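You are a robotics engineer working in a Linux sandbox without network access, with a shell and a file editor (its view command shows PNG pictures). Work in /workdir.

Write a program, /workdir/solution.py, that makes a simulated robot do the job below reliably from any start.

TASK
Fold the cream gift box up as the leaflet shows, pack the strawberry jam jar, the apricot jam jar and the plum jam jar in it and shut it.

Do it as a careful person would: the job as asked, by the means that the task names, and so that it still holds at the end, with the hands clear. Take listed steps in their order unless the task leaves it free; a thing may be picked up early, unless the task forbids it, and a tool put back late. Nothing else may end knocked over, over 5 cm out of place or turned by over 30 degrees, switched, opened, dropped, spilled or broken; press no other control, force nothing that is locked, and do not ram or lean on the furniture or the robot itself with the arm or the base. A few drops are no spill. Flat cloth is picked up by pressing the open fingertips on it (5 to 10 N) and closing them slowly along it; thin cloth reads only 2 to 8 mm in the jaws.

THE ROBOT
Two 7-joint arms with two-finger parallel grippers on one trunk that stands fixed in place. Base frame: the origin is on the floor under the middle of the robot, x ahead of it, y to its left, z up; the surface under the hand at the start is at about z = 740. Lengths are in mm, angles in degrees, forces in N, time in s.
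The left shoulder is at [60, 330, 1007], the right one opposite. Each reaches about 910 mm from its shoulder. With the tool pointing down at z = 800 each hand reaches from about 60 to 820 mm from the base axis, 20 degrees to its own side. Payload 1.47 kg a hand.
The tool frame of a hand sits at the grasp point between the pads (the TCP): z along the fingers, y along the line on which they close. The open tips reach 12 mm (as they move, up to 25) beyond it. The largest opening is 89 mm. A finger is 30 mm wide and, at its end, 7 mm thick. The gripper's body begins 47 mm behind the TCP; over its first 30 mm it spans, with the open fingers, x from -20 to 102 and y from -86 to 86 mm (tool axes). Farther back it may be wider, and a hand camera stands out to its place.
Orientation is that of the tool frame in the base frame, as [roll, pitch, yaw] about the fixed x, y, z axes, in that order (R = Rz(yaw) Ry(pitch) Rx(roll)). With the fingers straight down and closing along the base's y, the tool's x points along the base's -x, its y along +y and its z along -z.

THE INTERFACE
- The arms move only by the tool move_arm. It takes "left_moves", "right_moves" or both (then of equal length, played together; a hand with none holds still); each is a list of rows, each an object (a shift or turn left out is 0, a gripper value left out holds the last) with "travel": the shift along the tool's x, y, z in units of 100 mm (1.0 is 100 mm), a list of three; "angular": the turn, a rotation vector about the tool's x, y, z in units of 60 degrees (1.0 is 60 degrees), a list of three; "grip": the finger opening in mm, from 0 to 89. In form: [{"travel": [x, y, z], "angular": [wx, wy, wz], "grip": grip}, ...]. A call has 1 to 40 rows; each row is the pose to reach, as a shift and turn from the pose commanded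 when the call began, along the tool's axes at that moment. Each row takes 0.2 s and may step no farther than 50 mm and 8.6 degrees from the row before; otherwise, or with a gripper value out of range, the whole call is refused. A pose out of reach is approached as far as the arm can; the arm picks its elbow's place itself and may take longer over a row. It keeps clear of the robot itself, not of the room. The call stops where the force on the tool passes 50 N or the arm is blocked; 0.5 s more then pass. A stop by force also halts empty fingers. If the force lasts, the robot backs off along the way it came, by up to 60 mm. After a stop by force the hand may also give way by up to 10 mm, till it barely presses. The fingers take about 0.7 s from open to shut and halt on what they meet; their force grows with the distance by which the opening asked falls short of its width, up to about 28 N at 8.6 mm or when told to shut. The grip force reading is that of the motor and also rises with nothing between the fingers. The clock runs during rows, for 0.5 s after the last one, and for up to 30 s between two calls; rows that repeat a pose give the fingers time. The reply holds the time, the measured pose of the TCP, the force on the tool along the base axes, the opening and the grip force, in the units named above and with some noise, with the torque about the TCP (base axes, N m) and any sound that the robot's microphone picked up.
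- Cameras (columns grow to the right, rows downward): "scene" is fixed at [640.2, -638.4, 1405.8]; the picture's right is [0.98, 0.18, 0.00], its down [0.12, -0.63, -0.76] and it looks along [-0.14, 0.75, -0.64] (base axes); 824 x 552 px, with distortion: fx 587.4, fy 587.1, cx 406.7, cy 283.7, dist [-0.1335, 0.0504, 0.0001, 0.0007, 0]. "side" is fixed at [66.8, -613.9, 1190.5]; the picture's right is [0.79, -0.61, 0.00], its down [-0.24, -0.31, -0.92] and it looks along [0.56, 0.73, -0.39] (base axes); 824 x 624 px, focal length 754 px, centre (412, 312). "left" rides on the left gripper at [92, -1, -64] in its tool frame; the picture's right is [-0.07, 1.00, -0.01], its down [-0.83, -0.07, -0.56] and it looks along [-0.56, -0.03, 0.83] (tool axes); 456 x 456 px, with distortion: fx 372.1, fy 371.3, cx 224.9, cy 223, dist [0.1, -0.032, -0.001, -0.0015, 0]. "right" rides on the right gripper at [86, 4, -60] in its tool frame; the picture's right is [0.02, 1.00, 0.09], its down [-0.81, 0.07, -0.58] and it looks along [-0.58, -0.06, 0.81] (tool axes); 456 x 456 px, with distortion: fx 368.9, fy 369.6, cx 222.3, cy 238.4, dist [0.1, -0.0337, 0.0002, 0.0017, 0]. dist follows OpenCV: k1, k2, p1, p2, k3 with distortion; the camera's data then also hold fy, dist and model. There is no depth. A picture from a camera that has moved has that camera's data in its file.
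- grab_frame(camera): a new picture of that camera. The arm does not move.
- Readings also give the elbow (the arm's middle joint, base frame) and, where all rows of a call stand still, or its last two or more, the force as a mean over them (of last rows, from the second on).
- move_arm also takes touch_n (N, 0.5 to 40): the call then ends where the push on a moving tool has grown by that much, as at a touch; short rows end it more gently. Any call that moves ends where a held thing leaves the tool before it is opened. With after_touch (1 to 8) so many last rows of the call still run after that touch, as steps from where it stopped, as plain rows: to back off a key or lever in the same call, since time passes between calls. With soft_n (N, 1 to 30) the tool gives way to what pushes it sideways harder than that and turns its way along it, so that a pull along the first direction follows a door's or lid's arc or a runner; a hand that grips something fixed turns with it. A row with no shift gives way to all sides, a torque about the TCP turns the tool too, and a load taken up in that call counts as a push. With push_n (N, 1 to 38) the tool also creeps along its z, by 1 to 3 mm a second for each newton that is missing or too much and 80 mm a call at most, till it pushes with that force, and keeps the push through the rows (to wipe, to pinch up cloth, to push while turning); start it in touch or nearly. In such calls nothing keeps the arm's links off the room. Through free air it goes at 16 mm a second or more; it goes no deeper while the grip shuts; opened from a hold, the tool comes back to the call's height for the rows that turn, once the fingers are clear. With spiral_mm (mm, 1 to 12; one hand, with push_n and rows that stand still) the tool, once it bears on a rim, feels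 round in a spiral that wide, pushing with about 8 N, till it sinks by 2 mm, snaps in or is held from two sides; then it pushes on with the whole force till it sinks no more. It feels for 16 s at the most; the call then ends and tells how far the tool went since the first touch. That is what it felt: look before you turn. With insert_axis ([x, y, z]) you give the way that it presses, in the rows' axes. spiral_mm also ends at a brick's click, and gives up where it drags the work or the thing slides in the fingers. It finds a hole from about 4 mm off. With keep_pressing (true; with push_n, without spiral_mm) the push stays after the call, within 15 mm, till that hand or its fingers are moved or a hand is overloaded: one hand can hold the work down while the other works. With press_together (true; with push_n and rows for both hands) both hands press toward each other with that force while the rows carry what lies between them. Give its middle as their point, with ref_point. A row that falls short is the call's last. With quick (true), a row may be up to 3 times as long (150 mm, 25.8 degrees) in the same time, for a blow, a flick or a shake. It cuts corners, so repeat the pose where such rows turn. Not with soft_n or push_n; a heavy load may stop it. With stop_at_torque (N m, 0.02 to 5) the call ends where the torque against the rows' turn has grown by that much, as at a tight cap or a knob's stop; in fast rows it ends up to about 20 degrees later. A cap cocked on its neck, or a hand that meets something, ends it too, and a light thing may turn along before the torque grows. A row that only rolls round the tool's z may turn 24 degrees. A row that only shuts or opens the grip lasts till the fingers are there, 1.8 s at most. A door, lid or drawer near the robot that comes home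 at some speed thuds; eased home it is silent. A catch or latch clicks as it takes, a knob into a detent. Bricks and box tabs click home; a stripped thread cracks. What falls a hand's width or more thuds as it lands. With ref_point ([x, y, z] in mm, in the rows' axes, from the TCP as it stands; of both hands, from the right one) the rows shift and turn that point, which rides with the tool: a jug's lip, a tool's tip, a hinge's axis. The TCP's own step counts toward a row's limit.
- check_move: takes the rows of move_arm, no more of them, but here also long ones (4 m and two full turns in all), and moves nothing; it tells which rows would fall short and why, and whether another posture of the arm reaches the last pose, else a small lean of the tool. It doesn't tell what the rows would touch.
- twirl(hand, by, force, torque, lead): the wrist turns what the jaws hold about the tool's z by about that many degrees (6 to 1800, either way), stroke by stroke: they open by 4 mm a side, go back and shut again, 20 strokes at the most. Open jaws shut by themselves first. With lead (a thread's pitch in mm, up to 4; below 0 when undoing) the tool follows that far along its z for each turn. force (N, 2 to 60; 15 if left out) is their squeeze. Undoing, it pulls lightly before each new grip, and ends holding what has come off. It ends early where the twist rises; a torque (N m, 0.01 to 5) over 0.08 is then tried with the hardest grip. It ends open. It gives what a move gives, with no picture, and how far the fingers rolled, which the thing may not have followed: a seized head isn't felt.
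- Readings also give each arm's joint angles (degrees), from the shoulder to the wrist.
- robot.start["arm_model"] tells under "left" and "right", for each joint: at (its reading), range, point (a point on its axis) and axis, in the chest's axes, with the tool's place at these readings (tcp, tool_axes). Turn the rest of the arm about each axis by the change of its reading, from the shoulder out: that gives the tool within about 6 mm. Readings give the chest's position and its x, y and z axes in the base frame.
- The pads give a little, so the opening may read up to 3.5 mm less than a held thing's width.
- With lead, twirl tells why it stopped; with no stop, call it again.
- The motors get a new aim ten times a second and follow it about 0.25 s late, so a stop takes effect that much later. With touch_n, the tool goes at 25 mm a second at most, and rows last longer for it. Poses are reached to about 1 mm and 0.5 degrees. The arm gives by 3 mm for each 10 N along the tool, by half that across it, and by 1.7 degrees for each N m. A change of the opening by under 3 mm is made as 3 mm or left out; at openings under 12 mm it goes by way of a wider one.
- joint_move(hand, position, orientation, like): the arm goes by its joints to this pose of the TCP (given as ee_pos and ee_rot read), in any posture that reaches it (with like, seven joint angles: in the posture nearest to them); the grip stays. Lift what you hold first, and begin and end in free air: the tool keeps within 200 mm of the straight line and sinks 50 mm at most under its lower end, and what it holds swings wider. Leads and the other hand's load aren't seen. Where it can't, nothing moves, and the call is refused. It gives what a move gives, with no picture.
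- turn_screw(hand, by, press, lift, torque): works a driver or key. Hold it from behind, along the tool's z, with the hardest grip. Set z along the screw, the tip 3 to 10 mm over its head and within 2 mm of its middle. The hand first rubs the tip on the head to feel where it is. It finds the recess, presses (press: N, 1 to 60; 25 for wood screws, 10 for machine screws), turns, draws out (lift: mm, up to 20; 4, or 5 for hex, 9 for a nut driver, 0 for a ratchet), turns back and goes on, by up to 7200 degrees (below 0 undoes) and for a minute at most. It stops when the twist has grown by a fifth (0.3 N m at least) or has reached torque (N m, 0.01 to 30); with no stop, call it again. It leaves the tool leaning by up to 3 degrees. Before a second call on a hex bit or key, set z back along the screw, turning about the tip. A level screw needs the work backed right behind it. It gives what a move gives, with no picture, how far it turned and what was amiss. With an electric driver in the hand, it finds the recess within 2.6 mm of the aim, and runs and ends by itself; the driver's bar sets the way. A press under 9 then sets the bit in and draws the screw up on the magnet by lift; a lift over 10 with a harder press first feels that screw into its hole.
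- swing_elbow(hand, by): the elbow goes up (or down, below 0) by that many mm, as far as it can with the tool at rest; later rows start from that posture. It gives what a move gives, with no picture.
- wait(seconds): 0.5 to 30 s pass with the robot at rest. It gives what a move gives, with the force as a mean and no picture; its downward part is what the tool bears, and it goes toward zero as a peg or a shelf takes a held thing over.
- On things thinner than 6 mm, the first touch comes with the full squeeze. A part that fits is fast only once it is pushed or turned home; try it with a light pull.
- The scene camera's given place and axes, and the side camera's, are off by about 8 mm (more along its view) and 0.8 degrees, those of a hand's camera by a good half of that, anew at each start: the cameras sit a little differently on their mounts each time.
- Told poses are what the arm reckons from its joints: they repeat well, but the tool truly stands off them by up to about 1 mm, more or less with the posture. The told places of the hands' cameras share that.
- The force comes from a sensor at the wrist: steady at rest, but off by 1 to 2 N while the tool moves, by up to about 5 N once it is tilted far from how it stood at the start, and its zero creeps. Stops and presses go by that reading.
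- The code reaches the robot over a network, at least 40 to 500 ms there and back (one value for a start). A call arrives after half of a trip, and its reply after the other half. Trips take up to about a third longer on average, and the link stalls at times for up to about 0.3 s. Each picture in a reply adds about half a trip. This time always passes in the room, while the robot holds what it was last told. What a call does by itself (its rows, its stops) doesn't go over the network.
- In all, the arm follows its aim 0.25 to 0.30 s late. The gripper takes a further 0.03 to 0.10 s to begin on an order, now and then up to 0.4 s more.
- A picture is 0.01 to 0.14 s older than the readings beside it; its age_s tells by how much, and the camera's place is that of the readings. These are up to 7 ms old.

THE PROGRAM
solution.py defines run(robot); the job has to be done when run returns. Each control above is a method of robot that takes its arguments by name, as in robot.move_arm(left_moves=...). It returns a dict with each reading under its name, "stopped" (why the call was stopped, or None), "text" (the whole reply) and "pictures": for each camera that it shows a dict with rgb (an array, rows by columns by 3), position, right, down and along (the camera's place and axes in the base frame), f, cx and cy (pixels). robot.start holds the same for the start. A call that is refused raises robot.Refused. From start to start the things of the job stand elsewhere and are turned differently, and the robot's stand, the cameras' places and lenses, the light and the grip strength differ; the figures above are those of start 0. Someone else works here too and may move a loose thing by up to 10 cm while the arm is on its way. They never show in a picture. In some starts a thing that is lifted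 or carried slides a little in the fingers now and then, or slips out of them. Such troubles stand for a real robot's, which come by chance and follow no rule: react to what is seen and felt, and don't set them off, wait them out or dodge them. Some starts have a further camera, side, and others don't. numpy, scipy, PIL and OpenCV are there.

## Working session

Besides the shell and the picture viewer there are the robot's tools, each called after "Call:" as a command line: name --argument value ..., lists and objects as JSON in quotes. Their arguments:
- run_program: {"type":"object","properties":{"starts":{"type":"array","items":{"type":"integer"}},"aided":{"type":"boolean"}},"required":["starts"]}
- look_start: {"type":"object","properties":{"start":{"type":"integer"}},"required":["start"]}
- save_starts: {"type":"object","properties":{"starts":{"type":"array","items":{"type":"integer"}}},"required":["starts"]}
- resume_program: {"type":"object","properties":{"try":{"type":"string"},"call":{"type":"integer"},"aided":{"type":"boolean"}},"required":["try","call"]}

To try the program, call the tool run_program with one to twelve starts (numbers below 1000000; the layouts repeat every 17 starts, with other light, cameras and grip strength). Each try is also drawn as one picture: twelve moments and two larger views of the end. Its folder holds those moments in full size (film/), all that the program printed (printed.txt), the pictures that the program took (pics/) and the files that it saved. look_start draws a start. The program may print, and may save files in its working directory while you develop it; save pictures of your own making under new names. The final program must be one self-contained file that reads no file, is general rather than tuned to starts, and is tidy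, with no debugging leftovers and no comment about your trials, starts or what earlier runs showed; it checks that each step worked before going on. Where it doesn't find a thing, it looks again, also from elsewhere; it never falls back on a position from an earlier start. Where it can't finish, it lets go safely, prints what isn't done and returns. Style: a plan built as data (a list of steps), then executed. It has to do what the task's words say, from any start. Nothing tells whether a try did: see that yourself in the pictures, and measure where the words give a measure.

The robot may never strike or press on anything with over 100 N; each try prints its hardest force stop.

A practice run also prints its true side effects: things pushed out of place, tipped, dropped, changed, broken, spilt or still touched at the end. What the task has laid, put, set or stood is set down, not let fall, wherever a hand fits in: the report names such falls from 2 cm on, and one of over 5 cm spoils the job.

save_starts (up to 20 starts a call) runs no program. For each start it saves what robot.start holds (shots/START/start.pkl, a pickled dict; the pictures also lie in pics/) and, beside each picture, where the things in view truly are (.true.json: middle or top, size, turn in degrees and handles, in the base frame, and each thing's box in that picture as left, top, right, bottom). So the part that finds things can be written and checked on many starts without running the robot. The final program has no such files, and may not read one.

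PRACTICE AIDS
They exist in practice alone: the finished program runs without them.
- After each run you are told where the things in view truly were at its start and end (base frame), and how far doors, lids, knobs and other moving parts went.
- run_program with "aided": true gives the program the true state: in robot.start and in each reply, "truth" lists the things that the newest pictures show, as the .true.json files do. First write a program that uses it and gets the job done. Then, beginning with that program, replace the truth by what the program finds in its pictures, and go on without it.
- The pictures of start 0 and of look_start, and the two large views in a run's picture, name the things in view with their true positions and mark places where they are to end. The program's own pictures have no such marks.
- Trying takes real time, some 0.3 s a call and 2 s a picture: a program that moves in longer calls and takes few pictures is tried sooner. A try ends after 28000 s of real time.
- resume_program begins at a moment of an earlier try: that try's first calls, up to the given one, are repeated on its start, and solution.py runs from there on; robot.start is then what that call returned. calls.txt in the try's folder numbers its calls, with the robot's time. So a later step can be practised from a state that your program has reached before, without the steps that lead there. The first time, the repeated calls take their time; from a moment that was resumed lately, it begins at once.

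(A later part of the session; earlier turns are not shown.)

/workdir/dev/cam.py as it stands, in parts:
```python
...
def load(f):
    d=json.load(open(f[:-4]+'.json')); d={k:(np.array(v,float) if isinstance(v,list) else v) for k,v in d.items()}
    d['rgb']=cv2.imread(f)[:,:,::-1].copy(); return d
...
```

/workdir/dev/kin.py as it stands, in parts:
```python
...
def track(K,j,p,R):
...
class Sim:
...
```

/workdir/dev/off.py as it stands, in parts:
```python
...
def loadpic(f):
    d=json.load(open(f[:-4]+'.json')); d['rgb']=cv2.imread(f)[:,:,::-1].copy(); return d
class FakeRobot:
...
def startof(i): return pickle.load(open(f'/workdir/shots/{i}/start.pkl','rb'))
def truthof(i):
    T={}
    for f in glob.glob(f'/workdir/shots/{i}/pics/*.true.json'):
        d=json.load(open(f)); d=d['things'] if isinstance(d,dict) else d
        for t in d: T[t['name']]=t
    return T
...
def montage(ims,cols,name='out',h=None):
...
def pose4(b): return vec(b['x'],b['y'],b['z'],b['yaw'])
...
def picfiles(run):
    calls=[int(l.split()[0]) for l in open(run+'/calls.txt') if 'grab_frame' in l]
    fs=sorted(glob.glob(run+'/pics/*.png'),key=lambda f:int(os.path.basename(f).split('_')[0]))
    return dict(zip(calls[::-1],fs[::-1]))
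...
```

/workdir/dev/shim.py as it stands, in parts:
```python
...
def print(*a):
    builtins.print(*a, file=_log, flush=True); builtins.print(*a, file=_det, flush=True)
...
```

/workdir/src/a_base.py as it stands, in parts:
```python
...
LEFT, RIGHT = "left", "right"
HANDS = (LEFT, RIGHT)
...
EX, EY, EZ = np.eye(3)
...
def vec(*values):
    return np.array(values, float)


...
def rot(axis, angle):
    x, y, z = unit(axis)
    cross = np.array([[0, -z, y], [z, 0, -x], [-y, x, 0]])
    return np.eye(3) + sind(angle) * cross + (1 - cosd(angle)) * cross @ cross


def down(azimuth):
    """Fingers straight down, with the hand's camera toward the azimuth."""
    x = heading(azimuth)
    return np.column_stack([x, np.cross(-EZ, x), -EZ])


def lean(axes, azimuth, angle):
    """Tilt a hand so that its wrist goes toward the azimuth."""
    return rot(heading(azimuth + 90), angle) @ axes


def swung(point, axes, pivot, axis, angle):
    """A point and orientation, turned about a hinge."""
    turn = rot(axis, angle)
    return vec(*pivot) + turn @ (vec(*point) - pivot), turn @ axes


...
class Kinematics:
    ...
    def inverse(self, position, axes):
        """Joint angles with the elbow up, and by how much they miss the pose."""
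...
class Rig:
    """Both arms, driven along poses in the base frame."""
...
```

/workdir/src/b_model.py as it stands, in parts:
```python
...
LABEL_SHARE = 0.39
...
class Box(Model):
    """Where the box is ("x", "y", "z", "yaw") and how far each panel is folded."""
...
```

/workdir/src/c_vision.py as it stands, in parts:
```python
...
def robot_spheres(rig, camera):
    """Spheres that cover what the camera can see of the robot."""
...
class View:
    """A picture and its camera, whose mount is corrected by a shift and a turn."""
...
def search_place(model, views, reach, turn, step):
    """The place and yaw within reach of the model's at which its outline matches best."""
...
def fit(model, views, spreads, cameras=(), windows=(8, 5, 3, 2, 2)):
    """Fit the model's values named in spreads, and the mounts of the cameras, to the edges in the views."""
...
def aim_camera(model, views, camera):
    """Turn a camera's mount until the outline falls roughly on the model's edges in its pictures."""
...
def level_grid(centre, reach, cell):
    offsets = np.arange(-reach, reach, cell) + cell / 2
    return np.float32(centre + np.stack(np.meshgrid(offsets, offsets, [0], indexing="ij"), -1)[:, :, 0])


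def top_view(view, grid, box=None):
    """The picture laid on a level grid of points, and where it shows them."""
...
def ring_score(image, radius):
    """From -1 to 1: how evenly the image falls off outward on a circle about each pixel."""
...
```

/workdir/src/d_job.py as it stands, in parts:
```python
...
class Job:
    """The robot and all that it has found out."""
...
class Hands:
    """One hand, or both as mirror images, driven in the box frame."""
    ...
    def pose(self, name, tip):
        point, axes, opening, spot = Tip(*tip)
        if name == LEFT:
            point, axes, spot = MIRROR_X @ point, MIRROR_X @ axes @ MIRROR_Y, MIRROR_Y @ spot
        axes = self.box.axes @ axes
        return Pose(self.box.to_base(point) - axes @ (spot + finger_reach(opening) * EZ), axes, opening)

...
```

View /workdir/dev/v/out.png

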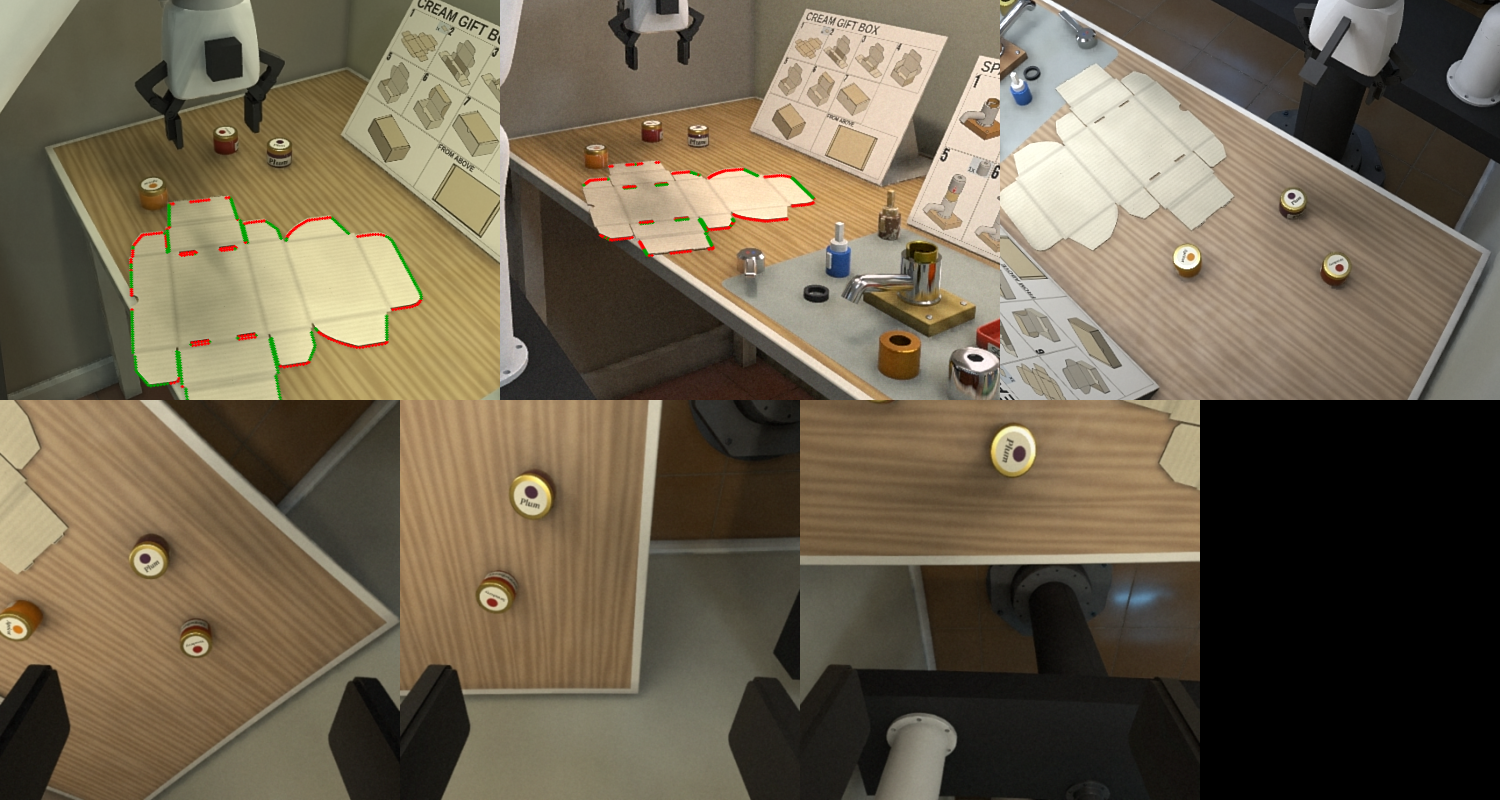

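```bash
cd /workdir/dev && cat >> off.py <<'EOF'
def views_of(run,a,b,mounts=None):
    d=glob.glob(f'/workdir/runs/{run}')[0]; S=pickle.load(open(d+'/state.pkl','rb')); F=picfiles(d); st={**startof(0),**S['start']}; rig=Rig(FakeRobot(st),st); V=[]
    if mounts is None: mounts=S['steps'][max(n for n in S['steps'] if n<=a or n==min(S['steps']))][1]['mounts']
    for n in sorted(F):
        if a<=n<=b:
            t=[x for x in S['trace'] if x[0]<n][-1][1]; rig.reply={f'{h}_{k}':v for h in HANDS for k,v in zip(('joint angles','elbow','ee_pos','ee_rot','grip_width'),t[h])}
            c=F[n][:-4].split('_')[-1]; V.append(View(c,loadpic(F[n]),robot_spheres(rig,c),mounts[c]))
    return V,mounts,rig
def survey_off(run):
    V,M,rig=views_of(run,0,22); guess=Box({"x": 520, "y": -60, "z": 740, "yaw": 0})
    box = search_place(search_place(guess, V[:8], 372, 180, 12), V, 24, 6, 4)
    for c in M: aim_camera(box,V,c)
    return fit(box, V, {"x": 20, "y": 20, "z": 10, "yaw": 5}, M, (14, 10, 8, 5, 3, 2, 2, 2)),V,M,rig
EOF
cat > t16.py <<'EOF'
from off import *
box,V,M,rig=survey_off('062_start14'); print(pose4(box)); T=truthof(14); ims=[]
for k,t in T.items():
    if 'jar' in k:
        print(k,t['centre'],t['size'],t['foot_top_z']); g=level_grid(vec(*t['centre'][:2],box['z']+40),48,2); out=''
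        for v in V:
            rgb,shown=top_view(v,g,box)
            if not shown[24,24]: continue
            w=np.log(rgb[..., 2] + 15) - 0.5 * np.log(rgb[..., 0] + 15); L=[ring_score(w,s*LABEL_SHARE*43/2)[19:29,19:29] for s in (.8,.88,.95,1.02)]
            out+=f" {v.camera[:2]}"+'/'.join(f'{l.max():.2f}'[2:] for l in L)+f" d{(-ring_score(w,.145*43/2))[17:31,17:31].max():.2f} @{np.unravel_index(np.max(L,0).argmax(),(10,10))[0]},{np.unravel_index(np.max(L,0).argmax(),(10,10))[1]}"
            ims.append(cv2.resize(np.vstack([rgb[...,::-1],np.dstack([np.clip((w-1.4)*170,0,255)]*3)]).astype(np.uint8),None,fx=2.5,fy=2.5))
        print(out)
montage(ims,12)
EOF
python3 t16.py; python3 - <<'EOF'
from off import *
print(sorted((round(t['size'][0],1),round(t['size'][2],1)) for i in range(34) for t in [v for k,v in truthof(i).items() if 'jar' in k][:1]))
EOF
```

```text
[ 606.02 -123.05  743.55  -99.41]
strawberry jam jar [602.0, 316.0, 755.0] [46.0, 46.0, 37.0] [737.0, 774.0]
 sc41/53/70/78 d0.84 @6,5 le42/55/76/83 d0.83 @3,5 si38/47/67/73 d0.81 @4,0 le52/54/72/80 d0.86 @3,4 le51/53/75/83 d0.84 @4,4 sc41/53/70/78 d0.83 @6,5 si38/48/68/73 d0.81 @4,0
apricot jam jar [742.0, 116.0, 755.0] [46.0, 46.0, 37.0] [737.0, 774.0]
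 sc33/26/39/58 d0.86 @6,7 le33/53/74/80 d0.86 @3,6 si22/52/75/79 d0.83 @3,1 le38/54/75/83 d0.85 @3,5 sc33/26/39/58 d0.86 @6,7 si22/52/75/79 d0.83 @3,1
plum jam jar [545.0, 191.0, 755.0] [46.0, 46.0, 37.0] [737.0, 774.0]
 sc44/53/71/79 d0.73 @6,5 le36/55/72/80 d0.71 @3,5 si35/50/75/83 d0.61 @4,0 le39/57/76/82 d0.71 @4,4 le51/51/72/80 d0.73 @4,4 le32/28/39/59 d0.72 @6,3 sc46/54/71/79 d0.73 @6,5 si35/51/75/83 d0.61 @4,0
[(40.0, 39.0), (40.0, 39.0), (41.0, 37.0), (41.0, 37.0), (41.0, 40.0), (41.0, 40.0), (42.0, 40.0), (42.0, 40.0), (42.0, 41.0), (42.0, 41.0), (42.0, 41.0), (42.0, 41.0), (42.0, 41.0), (42.0, 41.0), (42.0, 42.0), (42.0, 42.0), (43.0, 37.0), (43.0, 37.0), (43.0, 40.0), (43.0, 40.0), (43.0, 42.0), (43.0, 42.0), (45.0, 38.0), (45.0, 38.0), (46.0, 37.0), (46.0, 37.0), (46.0, 37.0), (46.0, 37.0), (46.0, 37.0), (46.0, 37.0), (46.0, 38.0), (46.0, 38.0), (46.0, 40.0), (46.0, 40.0)]
```

View /workdir/dev/v/out.png

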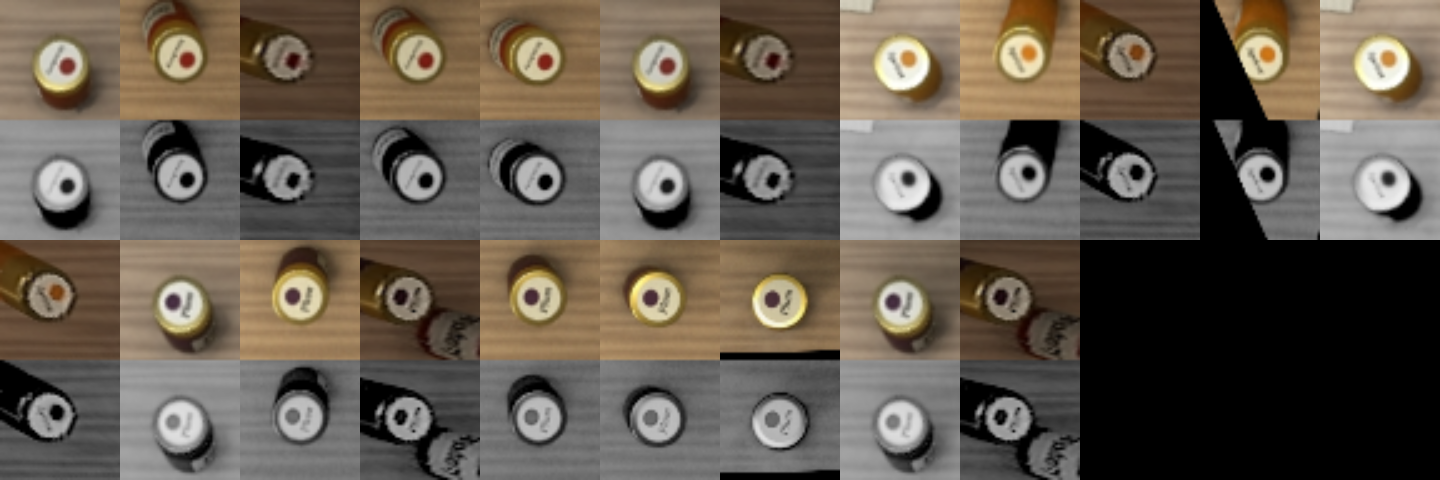

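```bash
cd /workdir/dev && cat > k5.py <<'EOF'
from kin import *
W=pickle.load(open('work.pkl','rb')); sim=Sim(startof(0)); job=Job(sim); H=Hands(job,RIGHT); K=sim.K[RIGHT]
print({i:tuple(round(x) for x in w) for i,w in W.items()})
for cam in (-90,):
 for tilt in (0,12,22,32):
  for ln,up in ((45,65),(45,52),(30,65),(60,65),(60,55),(70,60)):
    t=''
    for i in (5,13,0,2,15):
        job.box=Box(dict(zip(('x','y','z','yaw'),W[i]))); L=[]; j=None
        for s in np.linspace(0,1,14):
            ax=rot(EY,45+s*(ln-45))@lean(down(cam),-90,tilt); P=H.pose(RIGHT,swung(vec(107,-78,18.5),ax,(0,-56.5,1.5),-EX,s*up))
            j=K.inverse(P.position,P.axes)[0] if j is None else track(K,j,P.position,P.axes)[0]; L.append(j)
        L=np.array(L); t+=f' | {L[:,4].max():4.0f}{L[:,5].min():4.0f}{np.abs(L[:,6]).max():4.0f}'
    print(cam,f'{tilt:3}',ln,up,t)
EOF
python3 k5.py; python3 kin.py
```

```text
{0: (452, -22, 740, -90), 1: (448, 18, 735, -90), 2: (488, -68, 738, -94), 3: (448, -8, 747, -90), 4: (448, 2, 739, -90), 5: (418, 82, 743, -92), 6: (448, 8, 735, -90), 7: (438, 58, 743, -92), 8: (442, 32, 740, -90), 9: (448, 22, 742, -90), 10: (608, -142, 738, -106), 11: (462, -48, 746, -90), 12: (438, 48, 739, -90), 13: (412, 52, 749, -92), 14: (508, 2, 737, -98), 15: (562, -242, 748, -102), 16: (442, 28, 730, -90)}
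-90   0 45 65  |  104  35 184 |  100  37 183 |   80  45 183 |   77  46 184 |   58  55 187
-90   0 45 52  |  104  35 176 |  100  37 174 |   80  45 174 |   77  46 174 |   58  55 176
-90   0 30 65  |  104  35 193 |  100  37 191 |   80  45 189 |   77  46 189 |   58  55 190
-90   0 60 65  |  104  35 175 |  100  37 174 |   80  45 176 |   77  46 178 |   58  55 183
-90   0 60 55  |  104  35 166 |  100  37 165 |   80  45 168 |   77  46 169 |   58  55 174
-90   0 70 60  |  104  35 163 |  100  37 162 |   80  45 166 |   77  46 168 |   58  55 175
-90  12 45 65  |  134  30 186 |  128  31 185 |  104  39 184 |   99  40 184 |   75  48 186
-90  12 45 52  |  134  30 177 |  128  31 176 |  104  39 174 |   99  40 174 |   75  48 175
-90  12 30 65  |  134  28 194 |  128  30 192 |  104  38 189 |   99  39 189 |   75  48 188
-90  12 60 65  |  134  30 177 |  128  31 176 |  104  39 177 |   99  40 178 |   75  48 183
-90  12 60 55  |  134  30 167 |  128  31 167 |  104  39 168 |   99  40 168 |   75  48 173
-90  12 70 60  |  134  30 165 |  128  31 164 |  104  39 167 |   99  40 168 |   75  48 174
-90  22 45 65  |  160  25 189 |  154  26 188 |  126  35 185 |  121  36 185 |   93  44 186
-90  22 45 52  |  160  25 178 |  154  26 177 |  126  35 174 |  121  36 174 |   93  44 174
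-90  22 30 65  |  160  21 196 |  154  22 194 |  126  31 190 |  121  33 190 |   93  42 187
-90  22 60 65  |  160  29 179 |  154  30 179 |  126  37 179 |  121  39 179 |   93  45 183
-90  22 60 55  |  160  29 168 |  154  30 168 |  126  38 168 |  121  39 168 |   93  45 172
-90  22 70 60  |  160  31 166 |  154  31 166 |  126  38 168 |  121  39 169 |   93  45 174
-90  32 45 65  |    3 -77 116 |   -1 -81 119 |  148  28 187 |  142  30 187 |  112  38 186
-90  32 45 52  |    3 -77 116 |   -1 -81 119 |  148  28 175 |  142  30 174 |  112  38 174
-90  32 30 65  |    3 -77 116 |   -1 -81 119 |  148  23 192 |  142  25 191 |  112  34 187
-90  32 60 65  |    3 -77 116 |   -1 -81 119 |  148  34 181 |  142  35 181 |  112  42 184
-90  32 60 55  |    3 -77 116 |   -1 -81 119 |  148  35 168 |  142  36 169 |  112  43 172
-90  32 70 60  |    3 -77 116 |   -1 -81 119 |  148  38 169 |  142  39 170 |  112  44 175Traceback (most recent call last):
  File "/workdir/dev/kin.py", line 66, in <module>
    report({i:dry(w,only=only) for i,w in W.items() if i in (0,1,2,5,7,10,12,13,14,15,16)})
              ~~~^^^^^^^^^^^^^
  File "/workdir/dev/kin.py", line 48, in dry
    try: st.action(Hands(job,*st.hands),*st.arguments)
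         ~~~~~~~~~^^^^^^^^^^^^^^^^^^^^^^^^^^^^^^^^^^^^
  File "all", line 1080, in calibrate
  File "all", line 887, in fly
  File "all", line 791, in travel
  File "all", line 198, in travel
  File "all", line 789, in detour
  File "all", line 789, in <lambda>
  File "all", line 783, in cost
AttributeError: 'NoneType' object has no attribute 'clearance'
```

```bash
cd /workdir && wc -l src/*.py && cat src/a_base.py
```

```text
  254 src/a_base.py
  179 src/b_model.py
  317 src/c_vision.py
  175 src/d_job.py
  157 src/e_prepare.py
  132 src/f_jars.py
  364 src/g_fold.py
  132 src/h_plan.py
 1710 total
"""Fold a cardboard gift box, pack three jam jars in it and shut it.

Lengths are in mm, angles in degrees, forces in N. The box frame has its origin
on the table under the middle of the box's base, with X to the right, Y toward
the lid and Z up. Hand movements are written for the right hand in that frame
and are mirrored for the left hand. The steps of the job are listed in PLAN.
"""
import re
from collections import namedtuple

import cv2
import numpy as np
from scipy import ndimage
from scipy.spatial import cKDTree
from scipy.spatial.transform import Rotation

LEFT, RIGHT = "left", "right"
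HANDS = (LEFT, RIGHT)
SIGN = {LEFT: -1, RIGHT: 1}
EX, EY, EZ = np.eye(3)


class Setback(Exception):
    """A step went wrong."""


# ---------------------------------------------------------------- geometry

def vec(*values):
    return np.array(values, float)


def unit(v):
    return np.asarray(v, float) / np.linalg.norm(v, axis=-1, keepdims=True)


def sind(angle):
    return np.sin(np.radians(angle))


def cosd(angle):
    return np.cos(np.radians(angle))


def wrap(angle):
    return (angle + 180) % 360 - 180


def heading(azimuth):
    return vec(cosd(azimuth), sind(azimuth), 0)


def azimuth_of(v):
    return np.degrees(np.arctan2(v[1], v[0]))


def rot(axis, angle):
    x, y, z = unit(axis)
    cross = np.array([[0, -z, y], [z, 0, -x], [-y, x, 0]])
    return np.eye(3) + sind(angle) * cross + (1 - cosd(angle)) * cross @ cross


def down(azimuth):
    """Fingers straight down, with the hand's camera toward the azimuth."""
    x = heading(azimuth)
    return np.column_stack([x, np.cross(-EZ, x), -EZ])


def lean(axes, azimuth, angle):
    """Tilt a hand so that its wrist goes toward the azimuth."""
    return rot(heading(azimuth + 90), angle) @ axes


def swung(point, axes, pivot, axis, angle):
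    """A point and orientation, turned about a hinge."""
    turn = rot(axis, angle)
    return vec(*pivot) + turn @ (vec(*point) - pivot), turn @ axes


def finger_reach(opening):
    """How far the fingertips stand beyond the TCP."""
    return np.sqrt(55 ** 2 - (opening / 2 - 9) ** 2) - 30


# ---------------------------------------------------------------- the robot

Pose = namedtuple("Pose", "position axes opening")
ELBOW_DRIFT = {LEFT: 10, RIGHT: 25}
HAND_BODY = [(0, 0, -85, 58), (-45, 0, -95, 30), (90, 0, -80, 32), (55, 0, -110, 20), (0, 0, -150, 45), (0, 0, -210, 45)]


def hand_spheres(pose, extra=HAND_BODY):
    """Spheres (x, y, z, radius) that cover a hand's fingers, and more that are given in the tool frame."""
    tip = finger_reach(pose.opening)
    parts = np.array([(x, side * (pose.opening / 2 + out), tip - up, radius) for side in (1, -1) for x in (8, -8)
                      for out, up, radius in ((3, 6, 10), (8, 20, 13), (13, 36, 16), (20, 58, 24))] + extra)
    return np.column_stack([pose.position + parts[:, :3] @ pose.axes.T, parts[:, 3]])


class Kinematics:
    """Forward and inverse kinematics of one arm."""

    def __init__(self, start, hand):
        model, chest = start["arm_model"][hand], vec(*start["chest position"])
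        self.home = np.array(model["at"])
        self.points = np.array(model["point"]) + chest
        self.joint_axes = unit(model["axis"])
        self.tcp = vec(*model["tcp"]) + chest
        self.tool = Rotation.from_matrix(np.transpose(model["tool_axes"])).as_matrix()
        self.shoulder = self.points[0]
        self.roll_sign = np.sign(self.joint_axes[6] @ self.tool[:, 2])

    def forward(self, joints):
        """The TCP, the tool's axes, and a point and the axis of each joint."""
        turn, shift, points, axes = np.eye(3), np.zeros(3), [], []
        for point, axis, angle in zip(self.points, self.joint_axes, joints - self.home):
            points.append(turn @ point + shift)
            axes.append(turn @ axis)
            own = rot(axis, angle)
            shift = shift + turn @ (point - own @ point)
            turn = turn @ own
        return turn @ self.tcp + shift, turn @ self.tool, np.array(points), np.array(axes)

    def inverse(self, position, axes):
        """Joint angles with the elbow up, and by how much they miss the pose."""
        wrist = position - 247 * axes[:, 2] - self.shoulder
        joints = vec(azimuth_of(wrist) * self.joint_axes[0][2], 10, 0, 100, 0, 70, 0)
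        free = [0, 1, 3, 4, 5]
        for _ in range(30):
            tcp, tool, points, spins = self.forward(joints)
            error = np.r_[position - tcp, 300 * np.cross(tool[:, 2], axes[:, 2])]
            if np.linalg.norm(error) < 0.1:
                break
            tilts = spins - np.outer(spins @ tool[:, 2], tool[:, 2])
            jacobian = np.vstack([np.cross(spins, tcp - points).T, 300 * tilts.T])[:, free]
            step = np.degrees(np.linalg.solve(jacobian.T @ jacobian + 100 * np.eye(5), jacobian.T @ error))
            joints[free] += step * min(1, 20 / np.abs(step).max())
        joints[6] = azimuth_of((tool[:, 0] @ axes[:, 0], np.cross(tool[:, 0], axes[:, 0]) @ spins[6]))
        return joints, np.linalg.norm(error)


class Rig:
    """Both arms, driven along poses in the base frame."""

    MAX_ROWS = 40

    def __init__(self, robot, start):
        self.robot = robot
        self.reply = robot.start
        self.arms = {hand: Kinematics(start, hand) for hand in HANDS}
        self.aim = {hand: self.pose(hand) for hand in HANDS}
        self.clicks = 0

    def pose(self, hand):
        axes = Rotation.from_euler("xyz", self.reply[hand + "_ee_rot"], degrees=True).as_matrix()
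        return Pose(vec(*self.reply[hand + "_ee_pos"]), axes, self.reply[hand + "_grip_width"])

    def joints(self, hand):
        return vec(*self.reply[hand + "_joint angles"])

    def force(self, hand):
        return vec(*self.reply.get(hand + "_mean force", self.reply[hand + "_force"]))

    def adopt_measured_pose(self, hand):
        self.aim[hand] = self.pose(hand)._replace(opening=self.aim[hand].opening)

    def settle(self):
        self.reply = self.robot.wait(seconds=0.5)

    def move(self, paths, step=40, turn=8, rest=0, **options):
        """Follow one list of poses per hand. Returns why the arms stopped early, or None."""
        rows = self.interpolate(paths, step, turn)
        rows += rows[-1:] * rest
        while rows:
            batch = rows[:self.MAX_ROWS]
            moves = {hand + "_moves": [self._relative(hand, row[hand]) for row in batch] for hand in paths}
            self.reply = self.robot.move_arm(**moves, **options)
            self.clicks += str(self.reply.get("heard")).count("click")
            self.aim.update(batch[-1])
            stopped, done = self.reply["stopped"], len(batch)
            if stopped or "push_n" in options:
                for hand in paths:
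                    self.adopt_measured_pose(hand)
            if stopped:
                row = re.search(r"row (\d+)", stopped)
                if "held thing left" not in stopped:
                    return stopped
                done = max(1, int(row.group(1)) - 1) if row else done
                rest_of_paths = {hand: [row[hand] for row in rows[done:]] for hand in paths}
                rows, done = self.interpolate(rest_of_paths, step + 1, turn + 0.5), 0
            rows = rows[done:]
        return None

    def travel(self, goals, quick=True, detour=lambda hand, path: path):
        """Go through free air, rolling each wrist the way that its range allows."""
        for hand in goals if quick else ():
            self.raise_elbow(hand)
        paths = {hand: detour(hand, self._route(hand, goal)) for hand, goal in goals.items()}
        count = max(map(len, paths.values()))
        paths = {hand: path + path[-1:] * (count - len(path)) for hand, path in paths.items()}
        pace = dict(step=70, turn=20, quick=True) if quick else {}
        stopped = self.move(paths, rest=1, **pace)
        for hand, goal in goals.items():
            miss = np.linalg.norm(self.pose(hand).position - goal.position)
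            if miss > 3:
                self.adopt_measured_pose(hand)
            if stopped or miss > 25:
                raise Setback(stopped or f"the {hand} hand did not get to its place")

    def raise_elbow(self, hand):
        """Undo the elbow's sideways drift, which would take it to the wall. The tool stays where it is."""
        (position, axes, _), joints = self.aim[hand], self.joints(hand)
        upright = joints + wrap(self.arms[hand].inverse(position, axes)[0] - joints)
        if abs(joints[2]) > ELBOW_DRIFT[hand] and abs(upright[6]) < 170 and joints[5] > 5:
            try:
                self.reply = self.robot.joint_move(
                    hand=hand, position=position.tolist(), like=upright.tolist(),
                    orientation=Rotation.from_matrix(axes).as_euler("xyz", degrees=True).tolist())
            except self.robot.Refused:
                pass

    def _route(self, hand, goal):
        arm, start = self.arms[hand], self.aim[hand]
        normal = np.cross(start.axes[:, 2], goal.axes[:, 2]) + 1e-9
        tilt = azimuth_of((start.axes[:, 2] @ goal.axes[:, 2], np.linalg.norm(normal)))
        roll = azimuth_of(((rot(normal, tilt) @ start.axes).T @ goal.axes)[:, 0])
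        needed = (arm.inverse(goal.position, goal.axes)[0][6] - self.joints(hand)[6]) * arm.roll_sign
        roll += 360 * np.round((needed - roll) / 360)
        return [Pose(start.position + t * (goal.position - start.position),
                     rot(normal, t * tilt) @ start.axes @ rot(EZ, t * roll),
                     start.opening + t * (goal.opening - start.opening)) for t in (1 / 3, 2 / 3, 1)]

    def interpolate(self, paths, step, turn):
        rows, here = [], {hand: self.aim[hand] for hand in paths}
        for goals in zip(*paths.values()):
            there = dict(zip(paths, goals))
            shifts = {hand: there[hand].position - here[hand].position for hand in paths}
            turns = {hand: Rotation.from_matrix(here[hand].axes.T @ there[hand].axes).as_rotvec()
                     for hand in paths}
            count = max(max(np.linalg.norm(shifts[hand]) / step, np.degrees(np.linalg.norm(turns[hand])) / turn)
                        for hand in paths)
            for t in np.linspace(0, 1, max(1, int(np.ceil(count))) + 1)[1:]:
                rows.append({hand: Pose(here[hand].position + t * shifts[hand],
                                        here[hand].axes @ Rotation.from_rotvec(t * turns[hand]).as_matrix(),
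                                        (1 - t) * here[hand].opening + t * there[hand].opening)
                             for hand in paths})
            here = there
        return rows

    def _relative(self, hand, pose):
        position, axes, _ = self.aim[hand]
        return {"travel": (axes.T @ (pose.position - position) / 100).tolist(),
                "angular": (Rotation.from_matrix(axes.T @ pose.axes).as_rotvec(degrees=True) / 60).tolist(),
                "grip": float(np.clip(pose.opening, 0, 89))}
```

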